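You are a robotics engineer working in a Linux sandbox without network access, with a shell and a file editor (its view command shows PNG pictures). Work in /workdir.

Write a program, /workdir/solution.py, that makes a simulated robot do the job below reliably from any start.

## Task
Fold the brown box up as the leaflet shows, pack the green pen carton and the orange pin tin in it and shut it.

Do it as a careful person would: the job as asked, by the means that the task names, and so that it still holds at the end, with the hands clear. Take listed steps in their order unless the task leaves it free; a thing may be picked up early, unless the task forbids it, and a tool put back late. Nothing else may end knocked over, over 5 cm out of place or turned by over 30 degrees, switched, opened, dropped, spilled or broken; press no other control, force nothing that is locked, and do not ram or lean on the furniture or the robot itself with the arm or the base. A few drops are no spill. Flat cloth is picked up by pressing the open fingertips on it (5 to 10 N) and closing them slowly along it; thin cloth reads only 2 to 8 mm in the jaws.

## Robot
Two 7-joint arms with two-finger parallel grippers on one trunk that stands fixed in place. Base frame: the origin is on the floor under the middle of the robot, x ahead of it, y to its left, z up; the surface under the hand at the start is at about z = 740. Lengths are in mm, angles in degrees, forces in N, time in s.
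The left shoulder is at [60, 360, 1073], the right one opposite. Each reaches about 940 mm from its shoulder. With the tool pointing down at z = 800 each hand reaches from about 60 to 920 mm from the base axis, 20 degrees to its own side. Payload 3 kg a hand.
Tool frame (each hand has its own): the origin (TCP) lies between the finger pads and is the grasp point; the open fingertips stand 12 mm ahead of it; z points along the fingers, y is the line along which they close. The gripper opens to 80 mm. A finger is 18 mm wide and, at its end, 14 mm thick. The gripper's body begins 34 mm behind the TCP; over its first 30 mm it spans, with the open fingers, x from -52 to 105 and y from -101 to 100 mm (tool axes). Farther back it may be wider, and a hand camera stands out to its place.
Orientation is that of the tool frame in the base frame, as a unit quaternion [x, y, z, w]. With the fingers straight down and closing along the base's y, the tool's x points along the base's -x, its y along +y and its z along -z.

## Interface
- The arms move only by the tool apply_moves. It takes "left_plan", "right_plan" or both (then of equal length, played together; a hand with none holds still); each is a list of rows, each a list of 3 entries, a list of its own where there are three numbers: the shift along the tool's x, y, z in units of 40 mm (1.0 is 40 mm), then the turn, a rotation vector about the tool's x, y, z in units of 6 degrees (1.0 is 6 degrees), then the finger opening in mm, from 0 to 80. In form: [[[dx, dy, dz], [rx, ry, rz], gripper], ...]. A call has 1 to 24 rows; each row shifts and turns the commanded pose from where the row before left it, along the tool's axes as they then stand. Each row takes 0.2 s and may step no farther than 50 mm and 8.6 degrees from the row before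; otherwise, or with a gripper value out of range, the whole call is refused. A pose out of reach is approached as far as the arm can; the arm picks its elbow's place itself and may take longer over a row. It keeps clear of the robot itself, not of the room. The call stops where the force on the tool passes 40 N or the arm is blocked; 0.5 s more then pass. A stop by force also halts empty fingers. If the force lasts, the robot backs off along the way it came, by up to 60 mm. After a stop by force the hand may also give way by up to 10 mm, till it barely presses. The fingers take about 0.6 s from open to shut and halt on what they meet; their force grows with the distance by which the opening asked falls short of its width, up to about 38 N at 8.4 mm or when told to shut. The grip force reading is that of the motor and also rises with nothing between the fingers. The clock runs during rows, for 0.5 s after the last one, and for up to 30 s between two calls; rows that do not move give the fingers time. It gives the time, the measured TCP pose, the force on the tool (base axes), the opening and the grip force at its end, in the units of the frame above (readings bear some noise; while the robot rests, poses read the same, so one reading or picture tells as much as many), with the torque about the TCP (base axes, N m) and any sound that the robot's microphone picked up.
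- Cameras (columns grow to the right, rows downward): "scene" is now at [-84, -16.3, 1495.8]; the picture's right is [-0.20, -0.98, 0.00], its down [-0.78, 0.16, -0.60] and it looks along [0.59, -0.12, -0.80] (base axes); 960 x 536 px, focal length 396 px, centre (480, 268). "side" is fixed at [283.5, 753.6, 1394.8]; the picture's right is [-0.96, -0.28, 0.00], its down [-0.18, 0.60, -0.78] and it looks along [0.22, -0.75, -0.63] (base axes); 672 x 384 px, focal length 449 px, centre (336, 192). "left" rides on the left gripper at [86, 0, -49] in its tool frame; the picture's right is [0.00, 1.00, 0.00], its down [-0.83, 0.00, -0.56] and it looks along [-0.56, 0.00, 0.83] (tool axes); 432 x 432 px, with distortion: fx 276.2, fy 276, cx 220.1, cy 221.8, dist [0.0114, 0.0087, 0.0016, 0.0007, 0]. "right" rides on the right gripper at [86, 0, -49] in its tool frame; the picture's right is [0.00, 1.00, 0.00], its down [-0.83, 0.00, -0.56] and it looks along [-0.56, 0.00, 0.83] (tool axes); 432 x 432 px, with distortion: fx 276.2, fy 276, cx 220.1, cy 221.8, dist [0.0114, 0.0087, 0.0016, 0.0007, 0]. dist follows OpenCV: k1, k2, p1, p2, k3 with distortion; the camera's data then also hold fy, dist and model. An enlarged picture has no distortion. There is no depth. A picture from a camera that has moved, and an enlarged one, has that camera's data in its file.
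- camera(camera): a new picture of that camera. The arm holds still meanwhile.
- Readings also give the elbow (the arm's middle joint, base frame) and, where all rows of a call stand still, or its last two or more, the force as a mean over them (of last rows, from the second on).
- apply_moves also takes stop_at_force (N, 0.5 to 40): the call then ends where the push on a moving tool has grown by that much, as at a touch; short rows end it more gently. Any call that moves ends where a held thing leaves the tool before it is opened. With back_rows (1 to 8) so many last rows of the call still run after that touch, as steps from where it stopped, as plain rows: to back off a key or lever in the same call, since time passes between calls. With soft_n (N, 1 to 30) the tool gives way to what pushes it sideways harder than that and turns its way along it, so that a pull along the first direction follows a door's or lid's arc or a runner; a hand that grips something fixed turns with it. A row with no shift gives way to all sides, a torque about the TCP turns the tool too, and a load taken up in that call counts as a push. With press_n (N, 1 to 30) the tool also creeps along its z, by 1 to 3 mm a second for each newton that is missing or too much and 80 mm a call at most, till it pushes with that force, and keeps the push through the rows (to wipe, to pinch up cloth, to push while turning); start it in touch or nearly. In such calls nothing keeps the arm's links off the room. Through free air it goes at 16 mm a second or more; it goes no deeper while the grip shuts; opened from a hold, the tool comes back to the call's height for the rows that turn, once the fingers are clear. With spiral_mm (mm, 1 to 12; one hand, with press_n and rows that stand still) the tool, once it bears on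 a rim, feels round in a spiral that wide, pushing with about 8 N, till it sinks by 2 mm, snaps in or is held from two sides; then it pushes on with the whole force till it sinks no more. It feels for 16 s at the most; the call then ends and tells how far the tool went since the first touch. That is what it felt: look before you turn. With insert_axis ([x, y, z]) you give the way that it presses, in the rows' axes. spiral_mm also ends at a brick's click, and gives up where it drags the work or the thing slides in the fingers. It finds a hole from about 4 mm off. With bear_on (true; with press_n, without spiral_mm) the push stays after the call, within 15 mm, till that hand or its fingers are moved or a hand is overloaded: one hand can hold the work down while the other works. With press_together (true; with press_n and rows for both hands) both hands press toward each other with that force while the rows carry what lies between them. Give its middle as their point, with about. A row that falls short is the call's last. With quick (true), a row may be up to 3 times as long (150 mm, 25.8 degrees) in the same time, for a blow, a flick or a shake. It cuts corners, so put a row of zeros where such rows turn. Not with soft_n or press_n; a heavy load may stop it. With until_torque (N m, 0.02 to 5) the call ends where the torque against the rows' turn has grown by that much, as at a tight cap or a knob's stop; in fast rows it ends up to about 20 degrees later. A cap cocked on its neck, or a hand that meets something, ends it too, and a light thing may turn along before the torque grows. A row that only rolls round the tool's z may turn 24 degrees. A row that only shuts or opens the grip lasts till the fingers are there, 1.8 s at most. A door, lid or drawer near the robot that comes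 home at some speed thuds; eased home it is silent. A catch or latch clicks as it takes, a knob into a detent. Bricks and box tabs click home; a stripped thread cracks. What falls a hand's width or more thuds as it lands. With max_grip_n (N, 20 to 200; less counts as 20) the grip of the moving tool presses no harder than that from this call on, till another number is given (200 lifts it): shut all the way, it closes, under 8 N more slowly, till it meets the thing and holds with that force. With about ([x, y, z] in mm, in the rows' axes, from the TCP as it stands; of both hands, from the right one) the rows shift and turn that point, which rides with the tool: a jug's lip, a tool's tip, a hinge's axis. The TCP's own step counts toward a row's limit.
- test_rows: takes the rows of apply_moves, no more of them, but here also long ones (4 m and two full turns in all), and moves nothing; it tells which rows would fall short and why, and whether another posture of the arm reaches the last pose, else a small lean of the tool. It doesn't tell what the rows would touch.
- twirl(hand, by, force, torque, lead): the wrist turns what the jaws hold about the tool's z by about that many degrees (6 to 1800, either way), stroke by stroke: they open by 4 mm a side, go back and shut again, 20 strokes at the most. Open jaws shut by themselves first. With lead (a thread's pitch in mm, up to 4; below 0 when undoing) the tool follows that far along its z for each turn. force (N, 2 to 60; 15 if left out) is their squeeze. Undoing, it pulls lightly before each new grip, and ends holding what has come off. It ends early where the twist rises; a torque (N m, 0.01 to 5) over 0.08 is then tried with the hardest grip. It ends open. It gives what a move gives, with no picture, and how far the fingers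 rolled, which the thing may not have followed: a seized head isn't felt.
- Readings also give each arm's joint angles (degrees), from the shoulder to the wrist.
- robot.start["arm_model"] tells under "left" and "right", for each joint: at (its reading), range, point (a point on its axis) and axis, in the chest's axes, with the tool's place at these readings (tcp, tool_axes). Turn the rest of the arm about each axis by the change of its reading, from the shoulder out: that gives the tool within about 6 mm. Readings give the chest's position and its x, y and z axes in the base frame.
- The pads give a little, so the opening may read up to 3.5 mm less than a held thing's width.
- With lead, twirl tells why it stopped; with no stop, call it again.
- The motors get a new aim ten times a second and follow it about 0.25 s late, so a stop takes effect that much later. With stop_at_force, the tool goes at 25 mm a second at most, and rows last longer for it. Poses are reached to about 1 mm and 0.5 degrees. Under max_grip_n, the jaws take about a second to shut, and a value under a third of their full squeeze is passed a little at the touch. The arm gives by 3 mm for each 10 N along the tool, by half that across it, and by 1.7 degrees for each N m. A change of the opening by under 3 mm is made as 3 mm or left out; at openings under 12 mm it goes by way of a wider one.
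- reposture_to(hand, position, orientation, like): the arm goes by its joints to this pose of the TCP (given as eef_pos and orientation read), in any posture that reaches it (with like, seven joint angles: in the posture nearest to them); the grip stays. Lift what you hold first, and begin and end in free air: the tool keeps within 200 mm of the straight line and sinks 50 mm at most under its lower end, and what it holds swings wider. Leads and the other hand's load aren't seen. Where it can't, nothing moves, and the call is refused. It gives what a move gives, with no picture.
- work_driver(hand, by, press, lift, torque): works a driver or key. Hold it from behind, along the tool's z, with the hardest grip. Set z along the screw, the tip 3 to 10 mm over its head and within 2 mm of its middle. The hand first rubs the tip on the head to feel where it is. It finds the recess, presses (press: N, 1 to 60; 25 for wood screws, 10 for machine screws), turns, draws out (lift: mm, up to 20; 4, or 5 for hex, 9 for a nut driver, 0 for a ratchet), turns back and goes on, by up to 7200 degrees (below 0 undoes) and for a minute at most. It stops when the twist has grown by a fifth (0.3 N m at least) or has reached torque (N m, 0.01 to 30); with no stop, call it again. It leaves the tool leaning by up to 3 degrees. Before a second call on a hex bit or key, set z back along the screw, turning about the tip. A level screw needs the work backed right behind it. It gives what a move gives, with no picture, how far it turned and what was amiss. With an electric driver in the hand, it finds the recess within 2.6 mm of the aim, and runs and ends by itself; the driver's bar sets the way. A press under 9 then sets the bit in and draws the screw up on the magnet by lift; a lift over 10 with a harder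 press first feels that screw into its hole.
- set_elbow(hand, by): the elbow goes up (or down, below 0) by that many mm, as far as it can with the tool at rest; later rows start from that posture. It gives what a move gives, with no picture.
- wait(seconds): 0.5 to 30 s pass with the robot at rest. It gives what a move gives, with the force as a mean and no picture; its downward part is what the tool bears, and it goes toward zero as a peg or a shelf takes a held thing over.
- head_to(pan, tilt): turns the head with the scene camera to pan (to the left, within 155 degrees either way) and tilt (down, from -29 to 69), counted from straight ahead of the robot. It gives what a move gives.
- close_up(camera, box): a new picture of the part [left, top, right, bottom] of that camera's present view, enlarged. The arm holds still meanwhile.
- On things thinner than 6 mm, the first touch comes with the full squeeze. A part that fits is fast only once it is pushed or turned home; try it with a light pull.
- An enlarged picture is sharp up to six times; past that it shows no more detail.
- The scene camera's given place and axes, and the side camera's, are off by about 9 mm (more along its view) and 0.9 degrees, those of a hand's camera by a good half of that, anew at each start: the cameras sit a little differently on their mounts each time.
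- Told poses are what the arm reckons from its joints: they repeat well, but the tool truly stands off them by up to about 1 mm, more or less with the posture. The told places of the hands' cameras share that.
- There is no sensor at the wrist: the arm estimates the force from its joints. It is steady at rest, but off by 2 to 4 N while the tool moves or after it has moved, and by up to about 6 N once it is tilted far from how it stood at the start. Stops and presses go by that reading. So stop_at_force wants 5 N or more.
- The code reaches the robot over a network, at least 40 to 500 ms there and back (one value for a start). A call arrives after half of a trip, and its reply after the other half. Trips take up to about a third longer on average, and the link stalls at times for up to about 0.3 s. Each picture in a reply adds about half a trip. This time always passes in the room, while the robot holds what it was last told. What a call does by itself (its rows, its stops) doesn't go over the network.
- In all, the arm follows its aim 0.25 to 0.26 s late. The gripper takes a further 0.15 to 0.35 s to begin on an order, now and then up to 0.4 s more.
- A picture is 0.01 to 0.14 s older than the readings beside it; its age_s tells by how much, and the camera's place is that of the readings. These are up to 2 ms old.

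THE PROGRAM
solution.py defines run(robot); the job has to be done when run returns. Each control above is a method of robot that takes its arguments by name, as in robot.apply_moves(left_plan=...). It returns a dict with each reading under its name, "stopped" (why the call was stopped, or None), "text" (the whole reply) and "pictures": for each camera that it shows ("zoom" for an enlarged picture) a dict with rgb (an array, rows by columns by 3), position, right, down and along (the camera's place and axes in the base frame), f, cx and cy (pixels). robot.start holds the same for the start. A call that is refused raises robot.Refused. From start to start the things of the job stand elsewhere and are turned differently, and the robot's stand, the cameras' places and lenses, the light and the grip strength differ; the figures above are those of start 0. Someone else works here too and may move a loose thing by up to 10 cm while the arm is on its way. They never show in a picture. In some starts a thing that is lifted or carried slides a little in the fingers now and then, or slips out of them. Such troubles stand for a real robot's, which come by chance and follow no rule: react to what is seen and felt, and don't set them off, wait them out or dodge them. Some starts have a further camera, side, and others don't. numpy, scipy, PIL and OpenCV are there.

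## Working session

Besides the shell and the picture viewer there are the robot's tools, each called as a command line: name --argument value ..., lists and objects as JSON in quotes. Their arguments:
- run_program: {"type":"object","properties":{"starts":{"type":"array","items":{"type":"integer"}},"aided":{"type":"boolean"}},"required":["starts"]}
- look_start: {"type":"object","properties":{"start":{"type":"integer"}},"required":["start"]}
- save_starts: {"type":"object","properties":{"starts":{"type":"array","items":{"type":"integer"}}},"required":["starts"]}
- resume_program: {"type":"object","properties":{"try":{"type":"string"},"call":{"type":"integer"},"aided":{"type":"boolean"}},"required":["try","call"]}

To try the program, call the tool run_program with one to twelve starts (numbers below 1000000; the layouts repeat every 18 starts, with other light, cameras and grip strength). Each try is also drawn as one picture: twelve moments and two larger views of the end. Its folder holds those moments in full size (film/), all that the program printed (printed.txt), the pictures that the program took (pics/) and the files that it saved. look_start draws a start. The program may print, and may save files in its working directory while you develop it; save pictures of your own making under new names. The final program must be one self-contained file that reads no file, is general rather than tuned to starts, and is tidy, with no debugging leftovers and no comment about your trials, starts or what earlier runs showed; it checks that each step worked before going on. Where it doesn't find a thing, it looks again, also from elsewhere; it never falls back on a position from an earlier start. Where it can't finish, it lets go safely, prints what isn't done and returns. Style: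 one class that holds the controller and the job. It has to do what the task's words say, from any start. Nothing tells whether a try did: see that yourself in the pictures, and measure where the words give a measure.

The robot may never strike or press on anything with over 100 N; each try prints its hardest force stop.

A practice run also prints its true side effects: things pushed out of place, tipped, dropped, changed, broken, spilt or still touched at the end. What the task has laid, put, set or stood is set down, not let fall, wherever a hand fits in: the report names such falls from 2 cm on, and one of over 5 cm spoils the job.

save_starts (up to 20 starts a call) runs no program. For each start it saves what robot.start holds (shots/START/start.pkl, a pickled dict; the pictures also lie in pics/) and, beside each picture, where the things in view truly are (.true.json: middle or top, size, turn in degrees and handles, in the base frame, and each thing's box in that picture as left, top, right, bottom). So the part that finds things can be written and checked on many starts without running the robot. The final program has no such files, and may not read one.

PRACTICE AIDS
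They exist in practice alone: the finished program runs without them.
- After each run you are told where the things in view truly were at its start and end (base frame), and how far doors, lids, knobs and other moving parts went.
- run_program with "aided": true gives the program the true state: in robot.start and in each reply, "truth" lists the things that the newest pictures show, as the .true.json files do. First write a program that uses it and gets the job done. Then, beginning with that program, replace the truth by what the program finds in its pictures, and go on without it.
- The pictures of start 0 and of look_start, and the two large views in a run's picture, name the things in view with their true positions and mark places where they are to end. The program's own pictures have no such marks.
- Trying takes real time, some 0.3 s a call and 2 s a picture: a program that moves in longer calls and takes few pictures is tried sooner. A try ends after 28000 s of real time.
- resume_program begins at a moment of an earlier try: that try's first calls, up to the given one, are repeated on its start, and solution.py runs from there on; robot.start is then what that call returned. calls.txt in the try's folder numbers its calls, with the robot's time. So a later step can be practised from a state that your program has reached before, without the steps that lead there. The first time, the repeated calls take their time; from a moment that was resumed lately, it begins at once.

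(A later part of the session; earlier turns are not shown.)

View /workdir/runs/055_start0/film.png

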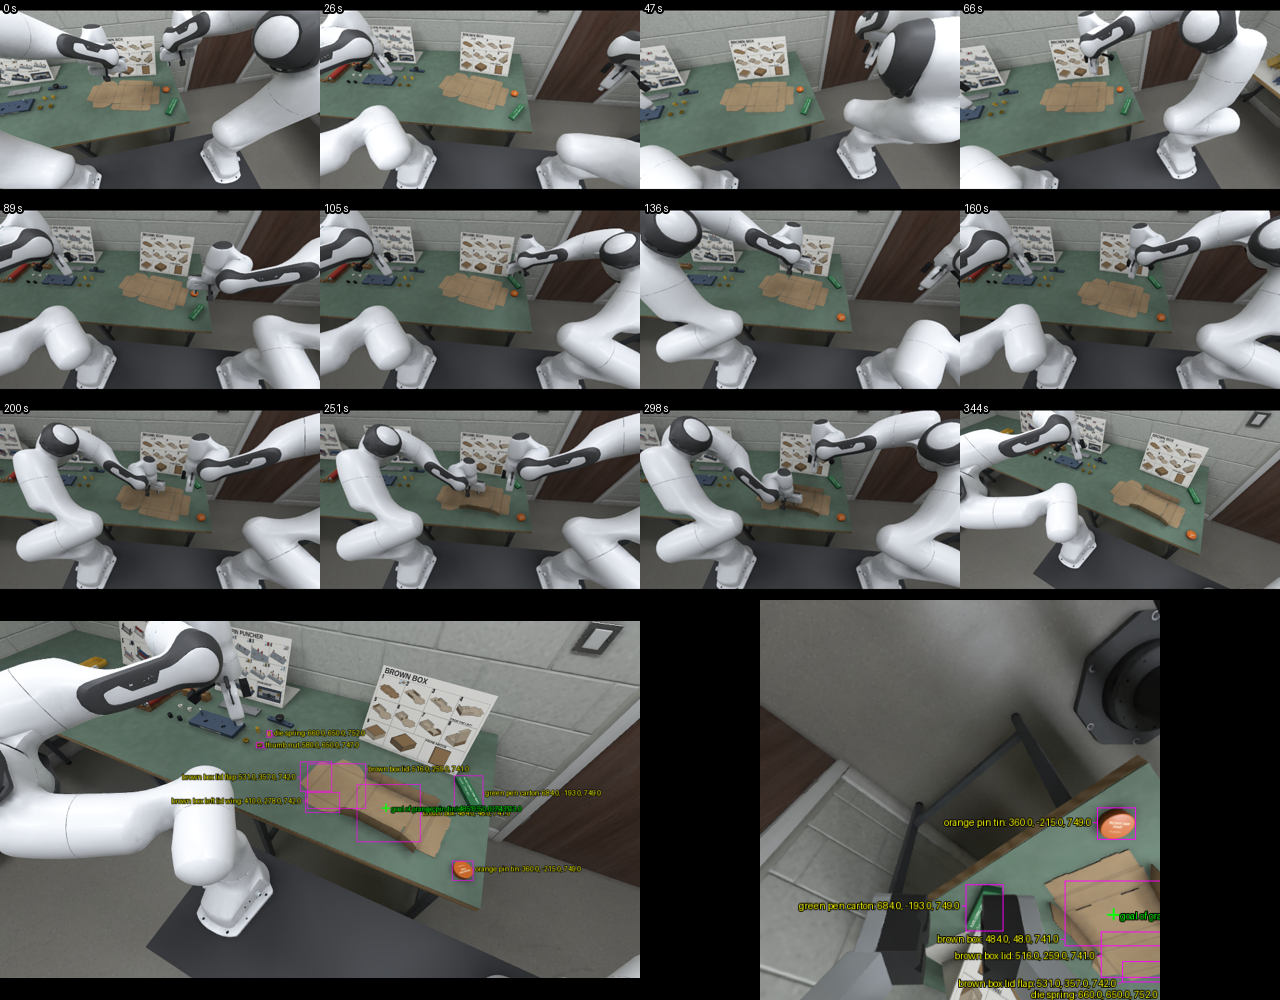

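```bash
cd /workdir; cut -c1-170 runs/055_start10/log.txt | head -210
```

```text
   0    0.0 ==== 0 finding the blank
   1    4.1 ~  [418. 260. -17.   0.]
   3    5.4 > search
   3    5.4   match scene False est [436.1 258.5 -17.4]  | err [17.8 -1.8 -0.1] 
   5   15.4 posture left [-116.   40.  106.  137.  -43.   64.  -91.]
  15   33.5 posture right [ -0.  37.  68. 102. -37.  67.   7.]
  23   47.1 => True est [419.  260.6 -17.5]  | err [ 0.7  0.3 -0.2] 
  23   47.1 ==== 1 surveying the table
  25   48.9 spot scene ton [423.5 -38.2  81.8] True true [424.0, -39.0, 749.0] -98.0
  25   48.9 spot scene tin [516.7 -17.8  12.4] True true [518.0, -19.0, 749.0] -121.0
  25   48.9 => True est [419.  260.6 -17.5]  | err [ 0.7  0.3 -0.2] 
  25   48.9 ==== 2 folding the left side up
  25   48.9 route [400. 140.   0.] LS63 RS29 F60 [560.  40.  30.] BE60 LF37 LLW28 RLW38 [540.  40.   0.] L30
  25   48.9 > put_aside green pen carton
  27   57.6   posture right [-48.  35.  91. 136. -44.  55.  73.]
  29   59.0   spot right ton [424.5 -39.2  81.9] True true [424.0, -39.0, 749.0] -98.0
  29   59.0   > pick green pen carton
  32   67.1   > put green pen carton [732. -48.  30.] 7.5
  40   79.6   spot right ton [732.8 -49.2  30.2] True true [732.0, -49.0, 749.0] -150.0
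  40   79.6 > put_aside orange pin tin
  42   82.3   spot right tin [519.5 -19.   42.7] True true [518.0, -19.0, 749.0] -121.0
  42   82.3   > pick orange pin tin
  45   89.8   > put orange pin tin [600. -96.  90.] 7.5
  53  103.9   spot right tin [602.  -96.8  32.3] True true [600.0, -96.0, 749.0] -76.0
  53  103.9 > drag left side [400. 140.   0.]
  55  109.2   > hold left [-25.  30.   3.]
  57  112.8     posture left [-114.   42.  120.  160.  -46.   55.   26.]
  59  116.9     . l cmd [-25.   30.    0.7] off [-0.3 -0.4  2.8] a0.2 F [-3.  0.  8.] o 79.9
  60  118.1     . l cmd [-25.  30.  -1.] off [-0.3 -0.4  4.4] a0.2 F [-4.  1. 15.] o 79.9
  61  119.4   STOP stopped in row 3 (left hand): the force on the tool passed its limit at 40 N (th [[-2.0, 3.0, 1.0], [-1.0, -2.0, 1.0]]
  61  119.4   interrupted: stopped in row 3 (left hand): the force on the tool passed its limit a
  61  119.4 > withdraw
  62  121.2   ~  [418. 254. -17.   0.]
  67  134.0 posture right [  4.  40.  63. 106. -40.  61.  11.]
  69  135.2 match right True est [418.3 253.9 -16.9]  | err [ 0.7  0.1 -0.2] 
  69  135.2 route [400. 140.   0.] LS63 RS29 F60 [560.  40.  30.] BE60 LF37 LLW28 RLW38 [540.  40.   0.] L30
  69  135.2 > drag left side [400. 140.   0.]
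  70  141.9   > hold left [-25.  30.   3.]
  72  145.2     posture left [-114.   42.  120.  160.  -45.   54.   27.]
  74  149.4     . l cmd [-25.   30.    0.7] off [0.4 0.7 2.9] a0.3 F [-2.  2. 11.] o 79.7
  75  150.7     . l cmd [-25.   30.   -0.9] off [0.4 0.7 4.5] a0.3 F [-3.  3. 18.] o 79.7
  76  151.8   STOP stopped in row 2 (left hand): the force on the tool passed its limit at 40 N (th [[-1.0, 3.0, 1.0], [1.0, -1.0, 0.0]]
  76  151.8   interrupted: stopped in row 2 (left hand): the force on the tool passed its limit a
  76  151.8 > withdraw
  77  153.6   ~  [418. 252. -17.   0.]
  82  165.5 posture right [  2.  40.  64. 106. -42.  61.  10.]
  84  166.7 match right True est [418.4 252.5 -16.8]  | err [ 0.8  0.4 -0.2] 
  84  166.7 route [400. 140.   0.] LS63 RS29 F60 [560.  40.  30.] BE60 LF37 LLW28 RLW38 [540.  40.   0.] L30
  84  166.7 > drag left side [400. 140.   0.]
  85  172.6   > hold left [-25.  30.   3.]
  87  175.9     posture left [-113.   42.  120.  160.  -46.   55.   29.]
  89  180.0     . l cmd [-25.   30.    0.7] off [ 0.3 -0.6  2.8] a0.3 F [-3.  3. 12.] o 80.1
  90  181.2     . l cmd [-25.  30.  -1.] off [ 0.3 -0.6  4.5] a0.2 F [-5.  4. 20.] o 80.1
  91  182.4   STOP stopped in row 2 (left hand): the force on the tool passed its limit at 40 N (th [[-1.0, 1.0, 2.0], [-0.0, -1.0, 1.0]]
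  91  182.4   interrupted: stopped in row 2 (left hand): the force on the tool passed its limit a
  91  182.4 > withdraw
  92  184.2   ~  [418. 250. -16.   0.]
  97  196.8 posture right [  2.  40.  64. 107. -41.  61.  10.]
  99  198.0 match right True est [418.4 250.7 -16.5]  | err [ 0.4  0.5 -0.2] 
  99  198.0 route [400. 140.   0.] LS63 RS29 F60 [560.  40.  30.] BE60 LF37 LLW28 RLW38 [540.  40.   0.] L30
  99  198.0 > drag left side [400. 140.   0.]
 100  203.8   > hold left [-25.  30.   3.]
 102  207.0     posture left [-113.   42.  120.  160.  -45.   54.   28.]
 104  211.2     . l cmd [-25.   30.    0.7] off [-0.2  1.   3.1] a0.2 F [-1.  3.  8.] o 80.1
 105  212.4     . l cmd [-25.   30.   -0.7] off [-0.2  0.9  4.4] a0.2 F [-1.  3. 12.] o 80.1
 106  213.6   STOP stopped in row 2 (left hand): the force on the tool passed its limit at 40 N (th [[-2.0, 1.0, -0.0], [-0.0, -1.0, -0.0]]
 106  213.6   interrupted: stopped in row 2 (left hand): the force on the tool passed its limit a
 106  213.6 > withdraw
 107  215.4   ~  [417. 245. -16.   0.]
 112  226.6 posture right [  2.  40.  65. 107. -41.  61.  10.]
 114  227.8 match right True est [417.3 245.4 -16.3]  | err [ 0.3  0.4 -0.2] 
 114  227.8 route [400. 140.   0.] LS63 RS29 F60 [560.  40.  30.] BE60 LF37 LLW28 RLW38 [540.  40.   0.] L30
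 114  227.8 > drag left side [400. 140.   0.]
 115  233.7   . r cmd [ 203.3 -758.8  307.7] off [-1.4 -2.  -2.8] a0.6 F [-0.  1. -0.] o 79.6 j [-131.   71.  119.  144.  -55.   90.  -27.]
 115  233.7   > hold left [-25.  30.   3.]
 117  236.9     posture left [-112.   42.  120.  160.  -45.   54.   30.]
 119  241.1     . l cmd [-25.   30.    0.7] off [ 0.8 -0.7  2.7] a0.2 F [-4.  3. 11.] o 80.1
 120  242.3     . l cmd [-25.   30.   -1.1] off [ 0.8 -0.7  4.5] a0.3 F [-5.  4. 18.] o 80.1
 121  243.4   STOP stopped in row 2 (left hand): the force on the tool passed its limit at 40 N (th [[-2.0, 4.0, 4.0], [0.0, -1.0, 1.0]]
 121  243.4   interrupted: stopped in row 2 (left hand): the force on the tool passed its limit a
 121  243.4 > withdraw
 122  245.2   ~  [417. 243. -16.   0.]
 127  258.6 posture right [  0.  39.  66. 109. -42.  60.  10.]
 129  259.8 match right True est [417.3 243.5 -16.1]  | err [ 0.5  0.3 -0.2] 
 130  261.8 > hold left [52. 95.  3.] 80
 132  264.9   posture left [-97.  37. 102. 145. -46.  54.  23.]
 134  269.7   . l cmd [52.  95.   0.7] off [-0.7  0.2  3.1] a0.2 F [-4. -0. 10.] o 80.1
 135  271.1   . l cmd [52.  95.  -2.7] off [-0.7  0.2  6.4] a0.2 F [-6.  0. 19.] o 80.1
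 137  272.5 match right True est [417.2 243.6 -16.1]  | err [ 0.5  0.3 -0.2] 
 137  272.5 > lift right left side
 137  272.5   > push_edge right [-146.7   20.     0. ] [-1.  0.  0.] 5.3
 138  275.3     ! right hand out of reach, approached as far as the arm can: row 6 (row 6: the arm would meet the other arm; short by 35.0 mm and 0.0 degrees)
 138  275.3     . r cmd [-166.2   20.     8. ] off [ 24.8 -16.8  89.9] a0.1 F [ 0. -2.  1.] o 0.0 j [ 31.  54.  51.  92. -51.  59.  25.]
 139  276.3     ! right hand out of reach, approached as far as the arm can: row 1 (row 1: the arm would meet the other arm; short by 4.0 mm and 0.0 degrees)
 139  276.3     . r cmd [-166.2   20.    -2. ] off [ 25.1 -16.9 100. ] a0.1 F [ 0. -2.  0.] o 0.0 j [ 30.  54.  51.  92. -51.  59.  25.]
 142  288.7     . r cmd [-166.2   20.    97.9] off [ 26.3 -17.1  70.7] a0.1 F [ 1. -0. -1.] o 0.0 j [ 28.  49.  56.  92. -46.  65.  23.]
 143  290.9     . r cmd [-153.3   20.    97.9] off [ 26.1 -16.9  70.4] a0.1 F [-1. -0. -0.] o 0.0 j [ 27.  49.  56.  92. -46.  65.  22.]
 144  293.3     . r cmd [-145.2   20.    97.9] off [ 26.8 -16.8  70.7] a0.1 F [-1.  0. -1.] o 0.0 j [ 26.  49.  56.  92. -46.  65.  21.]
 145  294.9     . r cmd [-137.2   20.    97.9] off [ 19.3 -16.5  69.6] a0.1 F [ 1. -1.  1.] o 0.0 j [ 26.  49.  56.  92. -46.  64.  21.]
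 145  294.9     = (array([-137.2,   20. ,   97.9]), np.float64(-19.30954054339246))
 146  299.5   . r cmd [-112.3   20.   156.3] off [ 20.  -16.9  69.5] a0.2 F [ 1. -2.  0.] o 0.0 j [ 18.  51.  64.  87. -37.  70.  11.]
 147  301.9   ! right hand out of reach, approached as far as the arm can: row 8 (row 8: the arm would meet the other arm; short by 6.0 mm and 1.0 degrees)
 147  301.9   . r cmd [-150.2   20.   161.3] off [ 31.9 -16.1  66.6] a3.3 F [ 3. -1.  1.] o 0.0 j [ 23.  46.  61.  89. -41.  70.  17.]
 148  303.3 . r cmd [-150.2   20.   200. ] off [ 34.1 -16.5  66. ] a3.4 F [ 1. -1. -1.] o 0.0 j [ 22.  45.  63.  87. -40.  74.  16.]
 150  305.3 match right True est [417.8 243.4 -16.1]  | err [ 0.8  0.4 -0.3] 
 150  305.3 > lift right left side
 150  305.3   > push_edge right [-146.7   20.     0. ] [-1.  0.  0.] 5.3
 151  308.0     ! right hand out of reach, approached as far as the arm can: row 6 (row 6: the arm would meet the other arm; short by 36.0 mm and 0.0 degrees)
 151  308.0     . r cmd [-166.2   20.     8. ] off [ 26.2 -17.4  91.3] a0.2 F [ 1. -1.  0.] o 0.0 j [ 30.  55.  52.  92. -51.  59.  25.]
 152  310.2     . r cmd [-166.2   20.    -2. ] off [ 26.1 -17.6  98.8] a0.2 F [ 1.  0. -0.] o 0.0 j [ 30.  55.  52.  92. -51.  59.  25.]
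 155  322.6     . r cmd [-166.2   20.    96.7] off [ 27.6 -17.4  73.1] a0.2 F [ 2. -1. -1.] o 0.0 j [ 27.  49.  57.  92. -47.  65.  23.]
 156  324.8     . r cmd [-153.2   20.    96.7] off [ 26.8 -16.9  73.3] a0.2 F [-1. -2.  0.] o 0.0 j [ 26.  49.  57.  92. -47.  65.  21.]
 157  326.4     . r cmd [-145.2   20.    96.7] off [ 26.  -17.3  73. ] a0.2 F [-0. -1.  0.] o 0.0 j [ 26.  49.  57.  92. -47.  65.  21.]
 158  328.0     . r cmd [-137.2   20.    96.7] off [ 18.1 -17.3  73.2] a0.2 F [ 0. -0.  0.] o 0.0 j [ 26.  49.  57.  92. -47.  65.  21.]
 158  328.0     = (array([-137.2,   20. ,   96.7]), np.float64(-18.095877090687395))
 159  332.6   . r cmd [-112.7   20.   154.2] off [ 18.3 -17.   73.2] a0.3 F [-0.  0. -2.] o 0.0 j [ 18.  51.  64.  88. -37.  70.  12.]
 160  335.0   ! right hand out of reach, approached as far as the arm can: row 8 (row 8: the arm would meet the other arm; short by 5.0 mm and 1.0 degrees)
 160  335.0   . r cmd [-150.2   20.   159.2] off [ 30.9 -17.3  69.7] a3.1 F [ 0. -1. -2.] o 0.0 j [ 23.  46.  61.  89. -41.  70.  18.]
 161  336.4 . r cmd [-150.2   20.   200. ] off [ 31.9 -17.5  69.1] a3.2 F [ 1. -1. -1.] o 0.0 j [ 23.  44.  63.  87. -39.  74.  16.]
 163  338.6 match right True est [418.1 243.4 -16.1]  | err [ 0.8  0.7 -0.1] 
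 163  338.6 => False est [418.1 243.4 -16.1]  | err [ 0.8  0.7 -0.1] 
 163  338.6 ==== 2 folding the left side up
 163  338.6 route [400. 140.   0.] LS63 RS29 F60 [560.  40.  30.] BE60 LF37 LLW28 RLW38 [540.  40.   0.] L30
 163  338.6 > drag left side [400. 140.   0.]
 164  344.5   > hold left [-25.  30.   3.]
 167  350.1     . l cmd [-25.   30.    0.7] off [-0.2  0.1  2.8] a0.2 F [-5.  1. 11.] o 79.7
 168  351.5     . l cmd [-25.  30.  -1.] off [-0.2  0.1  4.5] a0.2 F [-5.  1. 14.] o 79.7
 169  352.8   STOP stopped in row 3 (left hand): the force on the tool passed its limit at 40 N (th [[-2.0, 1.0, -1.0], [1.0, -0.0, 1.0]]
 169  352.8   interrupted: stopped in row 3 (left hand): the force on the tool passed its limit a
 169  352.8 > withdraw
 170  354.6   ~  [417. 238. -15.   0.]
 175  366.6 posture right [  0.  39.  65. 109. -41.  60.   9.]
 177  367.8 match right True est [417.6 238.8 -15.7]  | err [ 0.7  0.5 -0.2] 
 177  367.8 route [400. 140.   0.] LS63 RS29 F60 [560.  40.  30.] BE60 LF37 LLW28 RLW38 [540.  40.   0.] L30
 177  367.8 > drag left side [400. 140.   0.]
 178  373.1   > hold left [-25.  30.   3.]
 180  376.5     posture left [-110.   42.  119.  159.  -46.   55.   32.]
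 182  380.7     . l cmd [-25.   30.    0.7] off [ 0.8 -0.3  2.9] a0.4 F [-4.  2. 13.] o 79.9
 183  381.9     . l cmd [-25.   30.   -0.9] off [ 0.8 -0.3  4.5] a0.4 F [-4.  2. 16.] o 79.9
 184  383.1   STOP stopped in row 3 (left hand): the force on the tool passed its limit at 40 N (th [[-2.0, 2.0, 2.0], [1.0, -1.0, 0.0]]
 184  383.1   interrupted: stopped in row 3 (left hand): the force on the tool passed its limit a
 184  383.1 > withdraw
 185  384.9   ~  [417. 233. -15.   0.]
 190  396.8 posture right [ -1.  39.  66. 110. -42.  60.   9.]
 192  398.0 match right True est [417.7 232.9 -15.2]  | err [ 0.7  0.4 -0.2] 
 192  398.0 route [400. 140.   0.] LS63 RS29 F60 [560.  40.  30.] BE60 LF37 LLW28 RLW38 [540.  40.   0.] L30
 192  398.0 > drag left side [400. 140.   0.]
 193  403.1   . r cmd [ 186.2 -750.4  307.7] off [-4.2 -0.8  0.6] a0.5 F [ 0.  1. -0.] o 0.0 j [-131.   72.  120.  144.  -56.   91.  -26.]
 193  403.1   > hold left [-25.  30.   3.]
 195  407.9     posture left [-110.   41.  120.  159.  -45.   54.   33.]
 197  412.0     . l cmd [-25.   30.    0.7] off [ 0.2 -0.8  2.7] a0.2 F [-5.  1. 11.] o 79.9
 198  413.2     . l cmd [-25.   30.   -1.1] off [ 0.2 -0.8  4.5] a0.2 F [-4.  2. 18.] o 79.9
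 199  414.4   STOP stopped in row 2 (left hand): the force on the tool passed its limit at 40 N (th [[0.0, 2.0, 0.0], [0.0, -1.0, -1.0]]
 199  414.4   interrupted: stopped in row 2 (left hand): the force on the tool passed its limit a
 199  414.4 > withdraw
 200  416.2   ~  [417. 231. -15.   0.]
 205  427.4 posture right [ -4.  40.  68. 111. -43.  60.   9.]
 207  428.6 match right True est [417.9 231.2 -15. ]  | err [ 0.7  0.4 -0.2] 
 207  428.6 route [400. 140.   0.] LS63 RS29 F60 [560.  40.  30.] BE60 LF37 LLW28 RLW38 [540.  40.   0.] L30
 207  428.6 > drag left side [400. 140.   0.]
 208  433.8   > hold left [-25.  30.   3.]
 210  437.2     posture left [-109.   41.  120.  159.  -45.   54.   33.]
 212  441.3     . l cmd [-25.   30.    0.7] off [-1.7  0.1  2.9] a0.2 F [-4.  3. 12.] o 80.1
 213  442.5     . l cmd [-25.   30.   -0.9] off [-1.7  0.1  4.5] a0.2 F [-4.  4. 19.] o 80.1
 214  443.6   STOP stopped in row 2 (left hand): the force on the tool passed its limit at 40 N (th [[-2.0, 3.0, 7.0], [-0.0, -3.0, -0.0]]
 214  443.6   interrupted: stopped in row 2 (left hand): the force on the tool passed its limit a
 214  443.6 > withdraw
 215  445.4   ~  [417. 229. -15.   0.]
 220  458.7 posture right [ -3.  39.  68. 111. -42.  60.   8.]
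 222  459.9 match right True est [417.7 229.1 -14.7]  | err [ 0.4  0.2 -0.2] 
 222  459.9 route [400. 140.   0.] LS63 RS29 F60 [560.  40.  30.] BE60 LF37 LLW28 RLW38 [540.  40.   0.] L30
 222  459.9 > drag left side [400. 140.   0.]
 223  465.9   > hold left [-25.  30.   3.]
 225  470.1     posture left [-109.   41.  120.  159.  -45.   54.   34.]
 227  474.2     . l cmd [-25.   30.    0.7] off [ 0.5 -0.6  2.8] a0.3 F [-2.  1.  8.] o 79.9
 228  475.4     . l cmd [-25.  30.  -1.] off [ 0.5 -0.6  4.4] a0.3 F [-3.  2. 15.] o 79.9
 229  477.0   STOP stopped in row 5 (left hand): the force on the tool passed its limit at 40 N (th [[-1.0, 2.0, -1.0], [0.0, -0.0, 0.0]]
 229  477.0   interrupted: stopped in row 5 (left hand): the force on the tool passed its limit a
 229  477.0 > withdraw
 230  478.8   ~  [415. 214. -13.   0.]
 235  491.7 posture right [ -4.  39.  68. 112. -42.  60.   8.]
 237  492.9 match right True est [416.2 214.4 -13.4]  | err [ 1.   0.3 -0.2] 
 238  495.1 > hold left [52. 95.  3.] 80
 240  498.3   posture left [-94.  39. 102. 145. -48.  55.  30.]
 242  502.3   . l cmd [52.  95.   0.7] off [ 0.4 -0.   3.2] a0.2 F [-1.  3.  9.] o 79.6
 243  503.7   . l cmd [52.  95.  -2.6] off [ 0.4 -0.   6.4] a0.2 F [-5.  4. 19.] o 79.6
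 245  505.1 match right True est [416.5 214.6 -13.4]  | err [ 1.2  0.6 -0.2] 
 245  505.1 > lift right left side
 245  505.1   > push_edge right [-146.7   20.     0. ] [-1.  0.  0.] 5.3
 249  513.5     . r cmd [-153.2   20.    -0.6] off [-5.6 -0.7  0.4] a0.5 F [-10.  -3.   4.] o 0.0
 249  513.5     = (array([-153.2,   20. ,   -0.6]), np.float64(5.6413703612888355))
 250  517.1   ! right hand out of reach, approached as far as the arm can: row 14 (row 14: the arm would meet the other arm; short by 4.0 mm and 1.0 degrees)
 250  517.1   ~ LS=35 [419. 213. -13.   0.]
 250  517.1   . r cmd [-136.5   20.    39.2] off [-10.   -1.5  -5.7] a1.5 F [-9. -3.  1.] o 0.0
 251  519.1   ~ LS=12 
 251  519.1   . r cmd [-166.2   20.    44.2] off [-3.1 -0.3 -6.1] a1.5 F [-1.  1. -0.] o 0.0 j [ 32.  58.  49.  96. -57.  54.  29.]
 252  520.5 ! right hand out of reach, approached as far as the arm can: row 3 (row 3: the arm would meet the other arm; short by 19.0 mm and 0.0 degrees)
 252  520.5 . r cmd [-166.2   20.   200. ] off [  -6.3   -0.2 -114.4] a1.5 F [ 1. -0. -1.] o 0.0 j [ 30.  53.  52.  97. -54.  57.  27.]
 254  522.7 match right True est [419.1 213.2 -12.9] LS=10 | err [ 0.6  0.5 -0.2] 
 254  522.7 > fold right left side 155
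 256  531.7   ~ LBE=-16 LFE=-16 LS=143 
 256  531.7   . r cmd [-67.5 -55.   21.1] off [-1.5  0.5  6.7] a0.6 F [-3. -7. 13.] o 0.0
 258  539.9   ~ LBE=-11 LFE=-11 LS=85 
 261  543.9 match right True est [419.5 212.8 -12.7] LS=86 | err [ 0.9  0.3 -0.4] LBE=-11 LFE=-11
 261  543.9 => True est [419.5 212.8 -12.7] LS=86 | err [ 0.9  0.3 -0.4] LBE=-11 LFE=-11
 261  543.9 ==== 3 folding the right side up
 261  543.9 route [400. 140.   0.] RS29 F60 [560.  40.  30.] BE60 LF37 LLW28 RLW38 [540.  40.   0.] L30
 261  543.9 > drag right side [400. 140.   0.]
 262  548.9   . r cmd [ 146.8 -738.6  307.7] off [-3.  -0.9  2.5] a0.4 F [ 1. -0. -1.] o 0.0 j [-131.   71.  120.  144.  -55.   91.  -27.]
 262  548.9   > hold left [-25.  30.   3.]
```

```bash
cd /workdir; cut -c1-150 runs/055_start10/log.txt | tail -n +211 | grep -v '  \. l cmd \[-25' | awk 'NR<=150'
```

```text
 267  557.1   STOP stopped in row 3 (left hand): the force on the tool passed its limit at 40 N (th [[-2.0, 3.0, 0.0], [-0.0, -1.0, 1.0]]
 267  557.1   interrupted: stopped in row 3 (left hand): the force on the tool passed its limit a
 267  557.1 > withdraw
 268  558.9   ~  [417. 206. -12.   0.]
 273  572.3 posture right [ -8.  38.  70. 114. -43.  59.   5.]
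 275  573.5 match right True est [417.7 206.7 -12.1] LS=86 | err [ 0.5  0.2 -0.2] LFE=-11 LBE=-11
 275  573.5 route [400. 140.   0.] RS29 F60 [560.  40.  30.] BE60 LF37 LLW28 RLW38 [540.  40.   0.] L30
 275  573.5 > drag right side [400. 140.   0.]
 276  578.4   > hold left [-25.  30.   3.]
 278  583.4     posture left [-103.   41.  118.  158.  -46.   54.   41.]
 282  589.9   STOP stopped in row 3 (left hand): the force on the tool passed its limit at 40 N (th [[-3.0, 2.0, 10.0], [-1.0, -1.0, 0.0]]
 282  589.9   interrupted: stopped in row 3 (left hand): the force on the tool passed its limit a
 282  589.9 > withdraw
 283  591.7   ~  [417. 203. -12.   0.]
 288  603.0 posture right [-10.  38.  71. 115. -43.  59.   5.]
 290  604.2 match right True est [417.1 203.4 -11.8] LS=86 | err [ 0.5  0.4 -0.2] LFE=-11 LBE=-11
 290  604.2 route [400. 140.   0.] RS29 F60 [560.  40.  30.] BE60 LF37 LLW28 RLW38 [540.  40.   0.] L30
 290  604.2 > drag right side [400. 140.   0.]
 291  609.1   > hold left [-25.  30.   3.]
 293  612.7     posture left [-103.   40.  119.  158.  -45.   54.   41.]
 297  619.4   STOP stopped in row 3 (left hand): the force on the tool passed its limit at 40 N (th [[-2.0, 3.0, 2.0], [-0.0, -0.0, 1.0]]
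 297  619.4   interrupted: stopped in row 3 (left hand): the force on the tool passed its limit a
 297  619.4 > withdraw
 298  621.2   ~  [416. 199. -11.   0.]
 303  633.0 posture right [-11.  38.  72. 116. -43.  59.   4.]
 305  634.2 match right True est [416.8 199.7 -11.5] LS=86 | err [ 0.6  0.7 -0.1] LFE=-11 LBE=-11
 305  634.2 route [400. 140.   0.] RS29 F60 [560.  40.  30.] BE60 LF37 LLW28 RLW38 [540.  40.   0.] L30
 305  634.2 > drag right side [400. 140.   0.]
 306  639.3   . r cmd [ 130.5 -728.3  307.7] off [2.6 0.9 2.8] a0.6 F [-0.  0. -0.] o 0.0 j [-129.   71.  120.  143.  -56.   91.  -26.]
 306  639.3   > hold left [-25.  30.   3.]
 308  642.8     posture left [-103.   40.  119.  158.  -45.   53.   42.]
 312  649.2   STOP stopped in row 2 (left hand): the force on the tool passed its limit at 40 N (th [[0.0, 1.0, 1.0], [-0.0, -1.0, -1.0]]
 312  649.2   interrupted: stopped in row 2 (left hand): the force on the tool passed its limit a
 312  649.2 > withdraw
 318  662.6 posture right [-11.  37.  72. 116. -42.  59.   4.]
 320  663.8 match right True est [416.9 199.1 -11.4] LS=86 | err [ 0.7  0.1 -0.1] LFE=-11 LBE=-11
 320  663.8 route [400. 140.   0.] RS29 F60 [560.  40.  30.] BE60 LF37 LLW28 RLW38 [540.  40.   0.] L30
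 320  663.8 > drag right side [400. 140.   0.]
 321  668.9   > hold left [-25.  30.   3.]
 323  672.4     posture left [-104.   39.  120.  158.  -43.   52.   41.]
 327  679.1   STOP stopped in row 2 (left hand): the force on the tool passed its limit at 40 N (th [[-2.0, 2.0, 1.0], [-1.0, -2.0, 0.0]]
 327  679.1   interrupted: stopped in row 2 (left hand): the force on the tool passed its limit a
 327  679.1 > withdraw
 333  692.9 posture right [-11.  38.  72. 116. -42.  59.   3.]
 335  694.1 match right True est [417.  198.3 -11.2] LS=86 | err [ 0.8  0.5 -0.3] LFE=-11 LBE=-11
 336  696.0 > hold left [-52.  95.   3.] 80
 338  699.0   posture left [-118.   46.  122.  163.  -47.   56.   33.]
 340  703.2   . l cmd [-52.   95.    0.7] off [0.2 0.  2.9] a0.2 F [-3.  3. 13.] o 80.1
 341  704.6   . l cmd [-52.   95.   -2.9] off [0.2 0.  6.4] a0.2 F [-4.  4. 24.] o 80.1
 343  706.0 match right True est [416.7 198.  -11.2] LS=86 | err [ 0.5  0.2 -0.3] LBE=-11 LFE=-11
 343  706.0 > lift right right side
 343  706.0   > push_edge right [146.7  20.    0. ] [1. 0. 0.] 5.3
 347  714.6     ~  [416. 197. -11.   0.]
 347  714.6     . r cmd [153.3  20.    0.3] off [ 5.3 -0.   1.2] a0.8 F [ 8. -3. -1.] o 0.0
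 347  714.6     = (array([153.2,  20. ,   0.3]), np.float64(5.275748711825287))
 348  719.2   ~ RS=44 
 348  719.2   . r cmd [136.4  20.   40.4] off [ 5.3 -0.5  1.7] a0.7 F [ 7. -2.  2.] o 0.0
 349  721.2   ~ RS=19 
 352  725.5 match right True est [415.7 197.2 -11.7] LS=86 RS=17 | err [ 0.6  0.2 -0.2] LBE=-11 LFE=-11
 352  725.5 > fold right right side 155
 354  734.3   ~ RBE=-14 RFE=-14 RS=142 [414. 197. -12.   0.]
 354  734.3   . r cmd [ 67.5 -55.   21.1] off [2.8 1.3 6.8] a0.4 F [ 3. -4. 15.] o 0.0
 356  742.6   ~ RBE=-9 RFE=-9 RS=84 
 359  746.8 match right True est [414.9 195.5 -11.9] LS=86 RS=85 | err [ 0.5 -1.2 -0.2] LBE=-11 RBE=-9 RFE=-9 LFE=-11
 359  746.8 => True est [414.9 195.5 -11.9] LS=86 RS=85 | err [ 0.5 -1.2 -0.2] LBE=-11 RBE=-9 RFE=-9 LFE=-11
 359  746.8 ==== 4 folding the front ears in
 359  746.8 route [415. 195. -12.] F44 [560.  40.  30.] BE60 LF37 LLW28 RLW38 [540.  40.   0.] L30
 360  750.0 > hold left [  0. 148.   3.] 80
 363  755.4   . l cmd [ -0.  148.    0.7] off [1.2 0.3 3.1] a0.3 F [-0.  2.  9.] o 80.1
 364  756.8   . l cmd [ -0.  148.   -2.7] off [1.2 0.3 6.4] a0.3 F [-5.  2. 19.] o 80.1
 366  758.2 match right True est [415.4 197.7 -11.9] LS=86 LFE=-11 RS=85 RFE=-9 | err [ 1.   0.9 -0.2] RBE=-9 LBE=-11
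 366  758.2 > fold_ear right left front
 368  763.7   ~ LFE=101 
 369  765.7   ~ LFE=50 LS=79 
 370  768.7   ~ LFE=122 
 371  770.8   ~ LFE=140 LS=84 
 372  772.0   ~ LFE=159 LS=92 
 374  778.0   ~ LFE=134 LS=89 
 375  779.7   ~ LFE=91 
 376  781.5   ~ LS=85 
 379  784.9   match right True est [416.2 197.6 -11.7] LS=86 LFE=90 RS=85 RFE=-9 | err [ 0.9  0.9 -0.2] RBE=-9 LBE=-11
 379  784.9 > fold_ear right right front
 381  790.3   ~ LFE=95 RFE=104 RS=88 
 382  792.3   ~ LFE=91 RFE=51 RS=80 
 383  795.3   ~ RFE=124 
 384  796.7   ~ RFE=140 RS=75 
 385  798.4   ~ RFE=157 RS=87 
 387  805.1   ~ RFE=135 
 388  806.9   ~ RFE=92 
 392  811.6   match right True est [415.8 198.  -11.8] LS=86 LFE=90 RS=85 RFE=93 | err [ 1.2  1.2 -0.2] RBE=-9 LBE=-11
 392  811.6 => True est [415.8 198.  -11.8] LS=86 LFE=90 RS=85 RFE=93 | err [ 1.2  1.2 -0.2] RBE=-9 LBE=-11
 392  811.6 ==== 5 rolling the front wall over them
 392  811.6 route [416. 198. -12.] F45 [560.  40.  30.] BE60 LF37 LLW28 RLW38 [540.  40.   0.] L30
 393  814.2 > hold left [  0. 148.   3.] 80
 396  819.5   . l cmd [ -0.  148.    0.7] off [0.9 0.4 3. ] a0.3 F [-4.  1. 11.] o 79.7
 397  821.0   . l cmd [ -0.  148.   -2.8] off [0.9 0.4 6.4] a0.3 F [-5.  2. 21.] o 79.7
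 399  822.4 match right True est [415.5 197.8 -11.8] LS=86 LFE=90 RS=85 RFE=93 | err [ 0.9  1.1 -0.2] RBE=-9 LBE=-11
 399  822.4 > lift_front_wall
 399  822.4   > push_edge right [  -0.  -196.3   -0. ] [-0. -1. -0.] 3.4
 401  829.2     . r cmd [   0.  -215.8   -2. ] off [1.  1.5 2.1] a0.6 F [ 0. -4. 13.] o 0.0
 403  832.4     . r cmd [  -0.  -205.7    0. ] off [ 0.9 -4.6  0.5] a0.3 F [ -2. -22.  14.] o 0.0
 403  832.4     = (array([   0. , -205.7,    0. ]), np.float64(4.608597547781244))
 404  836.0   ~ FW=26 IW=14 WT=21 [415. 199. -12.   0.]
 406  841.2   ~ FW=10 IW=1 WT=8 
 406  841.2 > curl_front_wall
 409  848.8   ~ IW=9 WT=73 
 409  848.8   . r cmd [  -0.  -145.2   17.1] off [ 1.3 -2.3  0.1] a0.3 F [  0. -14.   5.] o 0.0
 411  857.6   ~ FW=85 IW=5 WT=52 [415. 199. -12.   2.]
 413  862.8   ~ FW=45 WT=43 [415. 199. -12.   0.]
 416  868.2 match right True est [415.6 199.6 -12.1] FW=47 WT=16 IW=30 LS=87 LFE=91 RS=85 RFE=93 | err [ 0.4  1.  -0.3] RBE=-9 LBE=-11 IW=4 WT=43
 416  868.2 > roll_front_wall
 419  880.4   ~ FW=91 IW=12 LFE=97 RFE=98 WT=73 
 420  882.4   ~ IW=30 
 420  882.4   . r cmd [ -0.  -64.3  40.5] off [0.7 1.5 2.4] a0.8 F [ 1. -4.  8.] o 44.5
 421  884.2   ~ IW=37 LFE=94 LS=89 RFE=94 WT=84 
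 421  884.2   . r cmd [ -0.  -63.8  32.6] off [1.  0.7 1.8] a0.7 F [-0. -6.  8.] o 41.7
 422  886.1   STOP stopped in row 4 (right hand): the held thing left the tool; the commanded pose  [[-3.0, 2.0, 0.0], [1.0, 0.0, 0.0]]
 422  886.1   interrupted: stopped in row 4 (right hand): the held thing left the tool; the comma
 422  886.1 > withdraw
 423  888.3   ~ LFE=90 RFE=90 RS=90 WT=94 [415. 201. -12.   0.]
 424  890.3   ~ FW=52 IW=21 RS=85 WT=52 [415. 199. -12.   0.]
 426  893.9   ~ LS=85 
 430  903.9 ==== 5 rolling the front wall over them
 430  903.9 route [416. 200. -12.] F45 [560.  40.  30.] BE60 LF37 LLW28 RLW38 [540.  40.   0.] L30
 430  903.9 > hold left [  0. 148.   3.] 80
 432  907.6   posture left [-114.   38.  113.  153.  -46.   54.   24.]
 434  911.6   . l cmd [  0.  148.    0.7] off [-0.9 -0.6  2.8] a0.2 F [-3. -1. 10.] o 80.1
 435  913.2   . l cmd [  0. 148.  -3.] off [-0.9 -0.6  6.3] a0.2 F [-6. -0. 23.] o 80.1
 437  920.7 posture right [-12.  38.  73. 117. -44.  59.   5.]
 439  921.9 match right True est [413.5 200.4 -12.2] FW=52 WT=22 IW=47 LS=89 LFE=91 RS=83 RFE=93 | err [-1.5  0.9 -0.3] RBE=-9 LBE=-11 IW=21 WT=52 LS=
 439  921.9 > roll_front_wall
 442  933.5   ~ FW=85 IW=28 WT=68 
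 443  936.1   ~ FW=89 IW=33 LFE=93 RFE=93 RS=88 WT=77 
 444  937.9   ~ IW=36 LS=89 WT=89 
 445  939.7   ~ IW=45 WT=95 
 445  939.7 > seat_front_wall
 446  941.4   STOP stopped in row 4 (right hand): the held thing left the tool; the commanded pose  [[-3.0, 1.0, 6.0], [1.0, 2.0, 2.0]]
 447  943.2   ~ IW=62 LFE=90 RFE=90 
 448  944.6   ~ IW=67 [415. 197. -12.   0.]
 451  951.0   ~ IW=75 WT=87 
 451  951.0   . r cmd [ -0. -78.   6.] off [ 0.   1.1 16.6] a0.9 F [ -4. -12.  39.] o 19.7
 452  952.8   . r cmd [ -0. -78.  14.] off [0.  1.1 8.6] a0.8 F [-1. -5. 22.] o 19.7
 453  955.5   STOP stopped in row 10 (right hand): the force on the tool passed its limit at 43 N ( [[-0.0, 2.0, 1.0], [1.0, -1.0, 4.0]]
 454  958.9   ~ IW=94 WT=75 [415. 199. -12.   0.]
 454  958.9   . r cmd [ -0. -78.   5.] off [ 0.4  2.8 15.3] a0.7 F [-3. -8. 35.] o 16.0
 455  960.7   . r cmd [ -0. -78.  14.] off [0.5 2.3 6.1] a0.6 F [-1. -1. 16.] o 15.3
 457  969.1   ~ IW=107 WT=70 [417. 201. -12.   0.]
 457  969.1   . r cmd [ -0. -78.   6.] off [1.6 1.6 7.2] a0.7 F [-1. -0. 28.] o 11.1
 458  972.9   . r cmd [ -0. -78.   4.] off [1.8 0.1 9.4] a0.6 F [-1. -9. 36.] o 9.9
 459  974.9   ! heard: click, click
```

```bash
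cd /workdir; cut -c1-190 runs/055_start10/log.txt | awk '$1>=459' | grep -v '  \. r cmd \[ *-\?0\. *156' | head -120
```

```text
 459  974.9   ! heard: click, click
 459  974.9   ~ IW=98 WT=83 
 459  974.9   . r cmd [ -0. -78.  14.] off [ 1.7  0.2 -1.9] a0.7 F [ 2. -0. 14.] o 9.4
 461  982.3   . r cmd [ -0. -78.   5.] off [1.6 0.1 6.8] a0.3 F [ 1. -2. 22.] o 9.4
 462  983.9   ~  [415. 199. -12.   0.]
 462  983.9   . r cmd [ -0. -78.  14.] off [ 0.7 -1.3 -1.9] a0.3 F [2. 0. 8.] o 9.4
 463  986.5   ~ IW=94 
 465  994.2   ~ IW=90 WT=89 [415. 201. -12.   0.]
 465  994.2   . r cmd [ -0. -70.   3.] off [-0.2  1.1  8.3] a0.3 F [ 1. -9. 22.] o 40.3
 468  999.8 match right True est [416.3 201.7 -12.4] FW=90 WT=53 IW=107 LS=90 LFE=91 RS=90 RFE=93 | err [ 0.9  0.8 -0.3] RBE=-9 LBE=-11 WT=89 IW=90
 468  999.8 => True est [416.3 201.7 -12.4] FW=90 WT=90 IW=90 LS=90 LFE=90 RS=90 RFE=90 | err [ 0.9  0.8 -0.3] RBE=-9 LBE=-11
 468  999.8 ==== 6 folding the back ears in
 468  999.8 route [560.  40.  30.] BE60 LF37 LLW28 RLW38 [540.  40.   0.] L30
 468  999.8 > drag back ears [560.  40.  30.]
 470 1005.9   > pinch_front_wall
 472 1011.7     ~  [416. 203. -12.   0.]
 473 1017.3   ~  [559.  42.  30.   0.]
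 478 1026.4 match right True est [560.3  43.   30. ] FW=91 WT=90 IW=90 LS=90 LFE=90 RS=90 RFE=90 | err [ 1.   0.9 -0.1] RBE=-9 LBE=-11
 478 1026.4 route [560.  43.  30.] BE63 LF37 LLW26 RLW38 [540.  40.   0.] L30
 478 1026.4 > hold right [  0.  -79.   58.3] 80
 481 1032.8   . r cmd [ -0.  -79.   51.6] off [ 1.4 -0.3  6.3] a0.1 F [-4. -1. 14.] o 79.9
 483 1036.4 posture left [-86.  37. 104. 146. -46.  54.  -7.]
 485 1037.6 match left True est [560.   42.1  30.1] FW=91 WT=90 IW=90 LS=90 LFE=90 LBE=-10 RS=90 RFE=90 RBE=-8 | err [-0.  -0.3 -0.2] 
 485 1037.6 > fold_ear left left back
 487 1043.3   ~ LBE=90 
 488 1045.3   ~ LBE=44 
 489 1048.3   ~ LBE=122 
 490 1049.8   ~ LBE=142 
 491 1051.5   ~ LBE=161 
 493 1058.0   ~ LBE=134 [561.  43.  30.   0.]
 494 1059.7   ~ LBE=95 
 496 1062.9   ! left hand out of reach, approached as far as the arm can: row 4 (row 4: the arm would meet the other arm; short by 9.0 mm and 0.0 degrees)
 496 1062.9   . l cmd [-68.5  54.3 200. ] off [ -0.9   0.7 -32.6] a0.5 F [0. 2. 1.] o 70.4 j [-39.  31.  77. 132. -43.  49.   6.]
 498 1064.9   match left True est [561.2  42.2  29.6] FW=90 WT=90 IW=90 LS=92 LFE=90 LBE=93 RS=90 RFE=90 RBE=-8 | err [-0.5 -0.4 -0.2] 
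 498 1064.9 > fold_ear left right back
 500 1070.7   ~ RBE=94 
 501 1072.7   ~ RBE=46 
 502 1075.7   ~ RBE=123 
 503 1077.1   ~ RBE=141 
 504 1078.8   ~ RBE=162 
 506 1084.8   ~ RBE=134 RS=91 
 507 1086.0   ~ RBE=95 
 511 1091.8   match left True est [560.3  42.   29.7] FW=92 WT=90 IW=90 LS=92 LFE=90 LBE=93 RS=92 RFE=90 RBE=93 | err [-1.1 -0.5 -0.2] 
 511 1091.8 => True est [560.3  42.   29.7] FW=92 WT=90 IW=90 LS=92 LFE=90 LBE=93 RS=92 RFE=90 RBE=93 | err [-1.1 -0.5 -0.2] 
 511 1091.8 ==== 7 folding the lid's flap
 511 1091.8 route [560.  42.  30.] LF39 LLW27 RLW36 [540.  40.   0.] L30
 512 1094.0 > hold right [  0.  156.    5.1] 70
 518 1102.6 match left True est [560.4  42.3  29.6] FW=91 WT=90 IW=90 LF=4 LS=92 LFE=90 LBE=93 RS=92 RFE=90 RBE=93 | err [-1.2 -0.2 -0.2] LF=0
 518 1102.6 > lift left lid flap
 518 1102.6   > push_edge left [  0.  335.5   0. ] [0. 1. 0.] 5.3
 520 1109.3     . l cmd [  0. 355.  -2.] off [-1.1 -1.   3. ] a0.2 F [ 2.  1. 14.] o 0.0
 522 1112.7     ~  [563.  42.  30.   0.]
 522 1112.7     . l cmd [  0.  342.1   0.9] off [-0.6  4.6  0.2] a0.6 F [ 0. 16.  8.] o 0.0
 522 1112.7     = (array([  0. , 342.1,   0.9]), np.float64(4.591218854899864))
 523 1117.3   ~ LF=43 [565.  40.  30.   0.]
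 523 1117.3   . l cmd [  0.  328.1  34.5] off [-0.7  3.2  0.3] a0.6 F [-3. 16.  9.] o 0.0
 524 1119.1   ~ LF=18 [565.  42.  30.   0.]
 527 1124.9 match left True est [563.2  41.6  29.7] FW=91 WT=90 IW=90 LF=20 LS=92 LFE=90 LBE=93 RS=92 RFE=90 RBE=93 | err [-1.2 -0.3 -0.2] 
 527 1124.9 > fold left lid flap 112
 529 1132.5   ~ LF=111 
 531 1140.3   ~ LF=64 
 534 1144.0 match left True est [563.3  41.7  29.8] FW=92 WT=90 IW=90 LF=66 LS=92 LFE=90 LBE=93 RS=92 RFE=90 RBE=93 | err [-1.2 -0.7 -0.2] 
 534 1144.0 => True est [563.3  41.7  29.8] FW=92 WT=90 IW=90 LF=66 LS=92 LFE=90 LBE=93 RS=92 RFE=90 RBE=93 | err [-1.2 -0.7 -0.2] 
 534 1144.0 ==== 8 folding the lid's left wing
 534 1144.0 route [563.  42.  30.] LLW29 RLW33 [540.  40.   0.] L30
 535 1146.2 > hold right [  0.  156.    5.1] 70
 541 1154.9 match left True est [563.3  42.3  29.8] FW=91 WT=90 IW=90 LF=66 LS=93 LFE=90 LBE=93 RS=92 RFE=90 RBE=93 | err [-1.1 -0.6 -0.1] 
 541 1154.9 > lift left left lid wing
 541 1154.9   > push_edge left [-134.3  232.     0. ] [-1.  0.  0.] 5.3
 542 1158.3     STOP stopped in row 7 (left hand): the arm was blocked (arm near the robot's body); t [[-2.0, 2.0, -0.0], [-0.0, -1.0, 1.0]]
 542 1158.3     interrupted: stopped in row 7 (left hand): the arm was blocked (arm near the robot'
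 542 1158.3   interrupted: stopped in row 7 (left hand): the arm was blocked (arm near the robot'
 542 1158.3 > withdraw
 550 1177.8 ==== 8 folding the lid's left wing
 550 1177.8 route [563.  42.  30.] LLW29 RLW33 [540.  40.   0.] L30
 550 1177.8 > hold right [  0.  156.    5.1] 70
 552 1185.3   posture right [ -1.  50.  63.  96. -36.  56. -51.]
 556 1193.7 ~  [565.  44.  30.   0.]
 557 1195.0 posture left [-110.   41.  116.  157.  -46.   55.  -16.]
 559 1196.2 match left True est [564.   43.3  29.7] FW=91 WT=90 IW=90 LF=66 LS=93 LFE=90 LBE=93 RS=92 RFE=90 RBE=93 | err [-1.  -0.3 -0.1] 
 559 1196.2 > lift left left lid wing
 559 1196.2   > push_edge left [-134.3  232.     0. ] [-1.  0.  0.] 5.3
 560 1199.6     STOP stopped in row 7 (left hand): the arm was blocked (arm near the robot's body); t [[-2.0, 2.0, -0.0], [-0.0, -2.0, 3.0]]
 560 1199.6     interrupted: stopped in row 7 (left hand): the arm was blocked (arm near the robot'
 560 1199.6   interrupted: stopped in row 7 (left hand): the arm was blocked (arm near the robot'
 560 1199.6 > withdraw
 568 1218.3 ==== 8 folding the lid's left wing
 568 1218.3 route [564.  43.  30.] LLW29 RLW32 [540.  40.   0.] L30
 568 1218.3 > hold right [  0.  156.    5.1] 70
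 570 1225.4   posture right [ -1.  49.  62.  96. -36.  56. -51.]
 575 1234.4 posture left [-110.   41.  116.  157.  -46.   55.  -16.]
 577 1235.6 match left True est [565.1  43.8  29.8] FW=91 WT=90 IW=90 LF=65 LS=93 LFE=90 LBE=93 RS=92 RFE=90 RBE=93 | err [-1.3 -0.5 -0.1] 
 577 1235.6 > lift left left lid wing
 577 1235.6   > push_edge left [-134.3  232.     0. ] [-1.  0.  0.] 5.3
 578 1239.0     STOP stopped in row 7 (left hand): the arm was blocked (arm near the robot's body); t [[-2.0, 2.0, 1.0], [-1.0, -2.0, 1.0]]
 578 1239.0     interrupted: stopped in row 7 (left hand): the arm was blocked (arm near the robot'
 578 1239.0   interrupted: stopped in row 7 (left hand): the arm was blocked (arm near the robot'
 578 1239.0 > withdraw
 579 1241.2   ~  [567.  44.  30.   0.]
 586 1257.8 ==== 8 folding the lid's left wing
 586 1257.8 route [565.  44.  30.] LLW30 RLW31 [540.  40.   0.] L30
 586 1257.8 > hold right [  0.  156.    5.1] 70
 588 1263.4   posture right [ -1.  50.  63.  95. -37.  57. -50.]
 593 1272.3 posture left [-110.   41.  116.  157.  -46.   55.  -16.]
 595 1273.5 match left True est [565.8  43.9  29.8] FW=91 WT=90 IW=90 LF=65 LS=93 LFE=90 LBE=93 RS=92 RFE=90 RBE=93 | err [-1.2 -0.5 -0.2] 
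 595 1273.5 > lift left left lid wing
 595 1273.5   > push_edge left [-134.3  232.     0. ] [-1.  0.  0.] 5.3
 596 1276.9     STOP stopped in row 7 (left hand): the arm was blocked (arm near the robot's body); t [[-1.0, -0.0, -0.0], [-1.0, -0.0, 2.0]]
 596 1276.9     interrupted: stopped in row 7 (left hand): the arm was blocked (arm near the robot'
 596 1276.9   interrupted: stopped in row 7 (left hand): the arm was blocked (arm near the robot'
 596 1276.9 > withdraw
 604 1294.8 > withdraw
 604 1294.8 mount {'scene': array([-7. ,  1.5, 12.7, -0.5, -0.3,  0.1]), 'left': array([-2.1,  1.4, -1.2,  0.1, -0.2,  0. ]), 'right': array([ 4.6, -1.5,  2.9,  0.1,  0.1, -0.4])}
```

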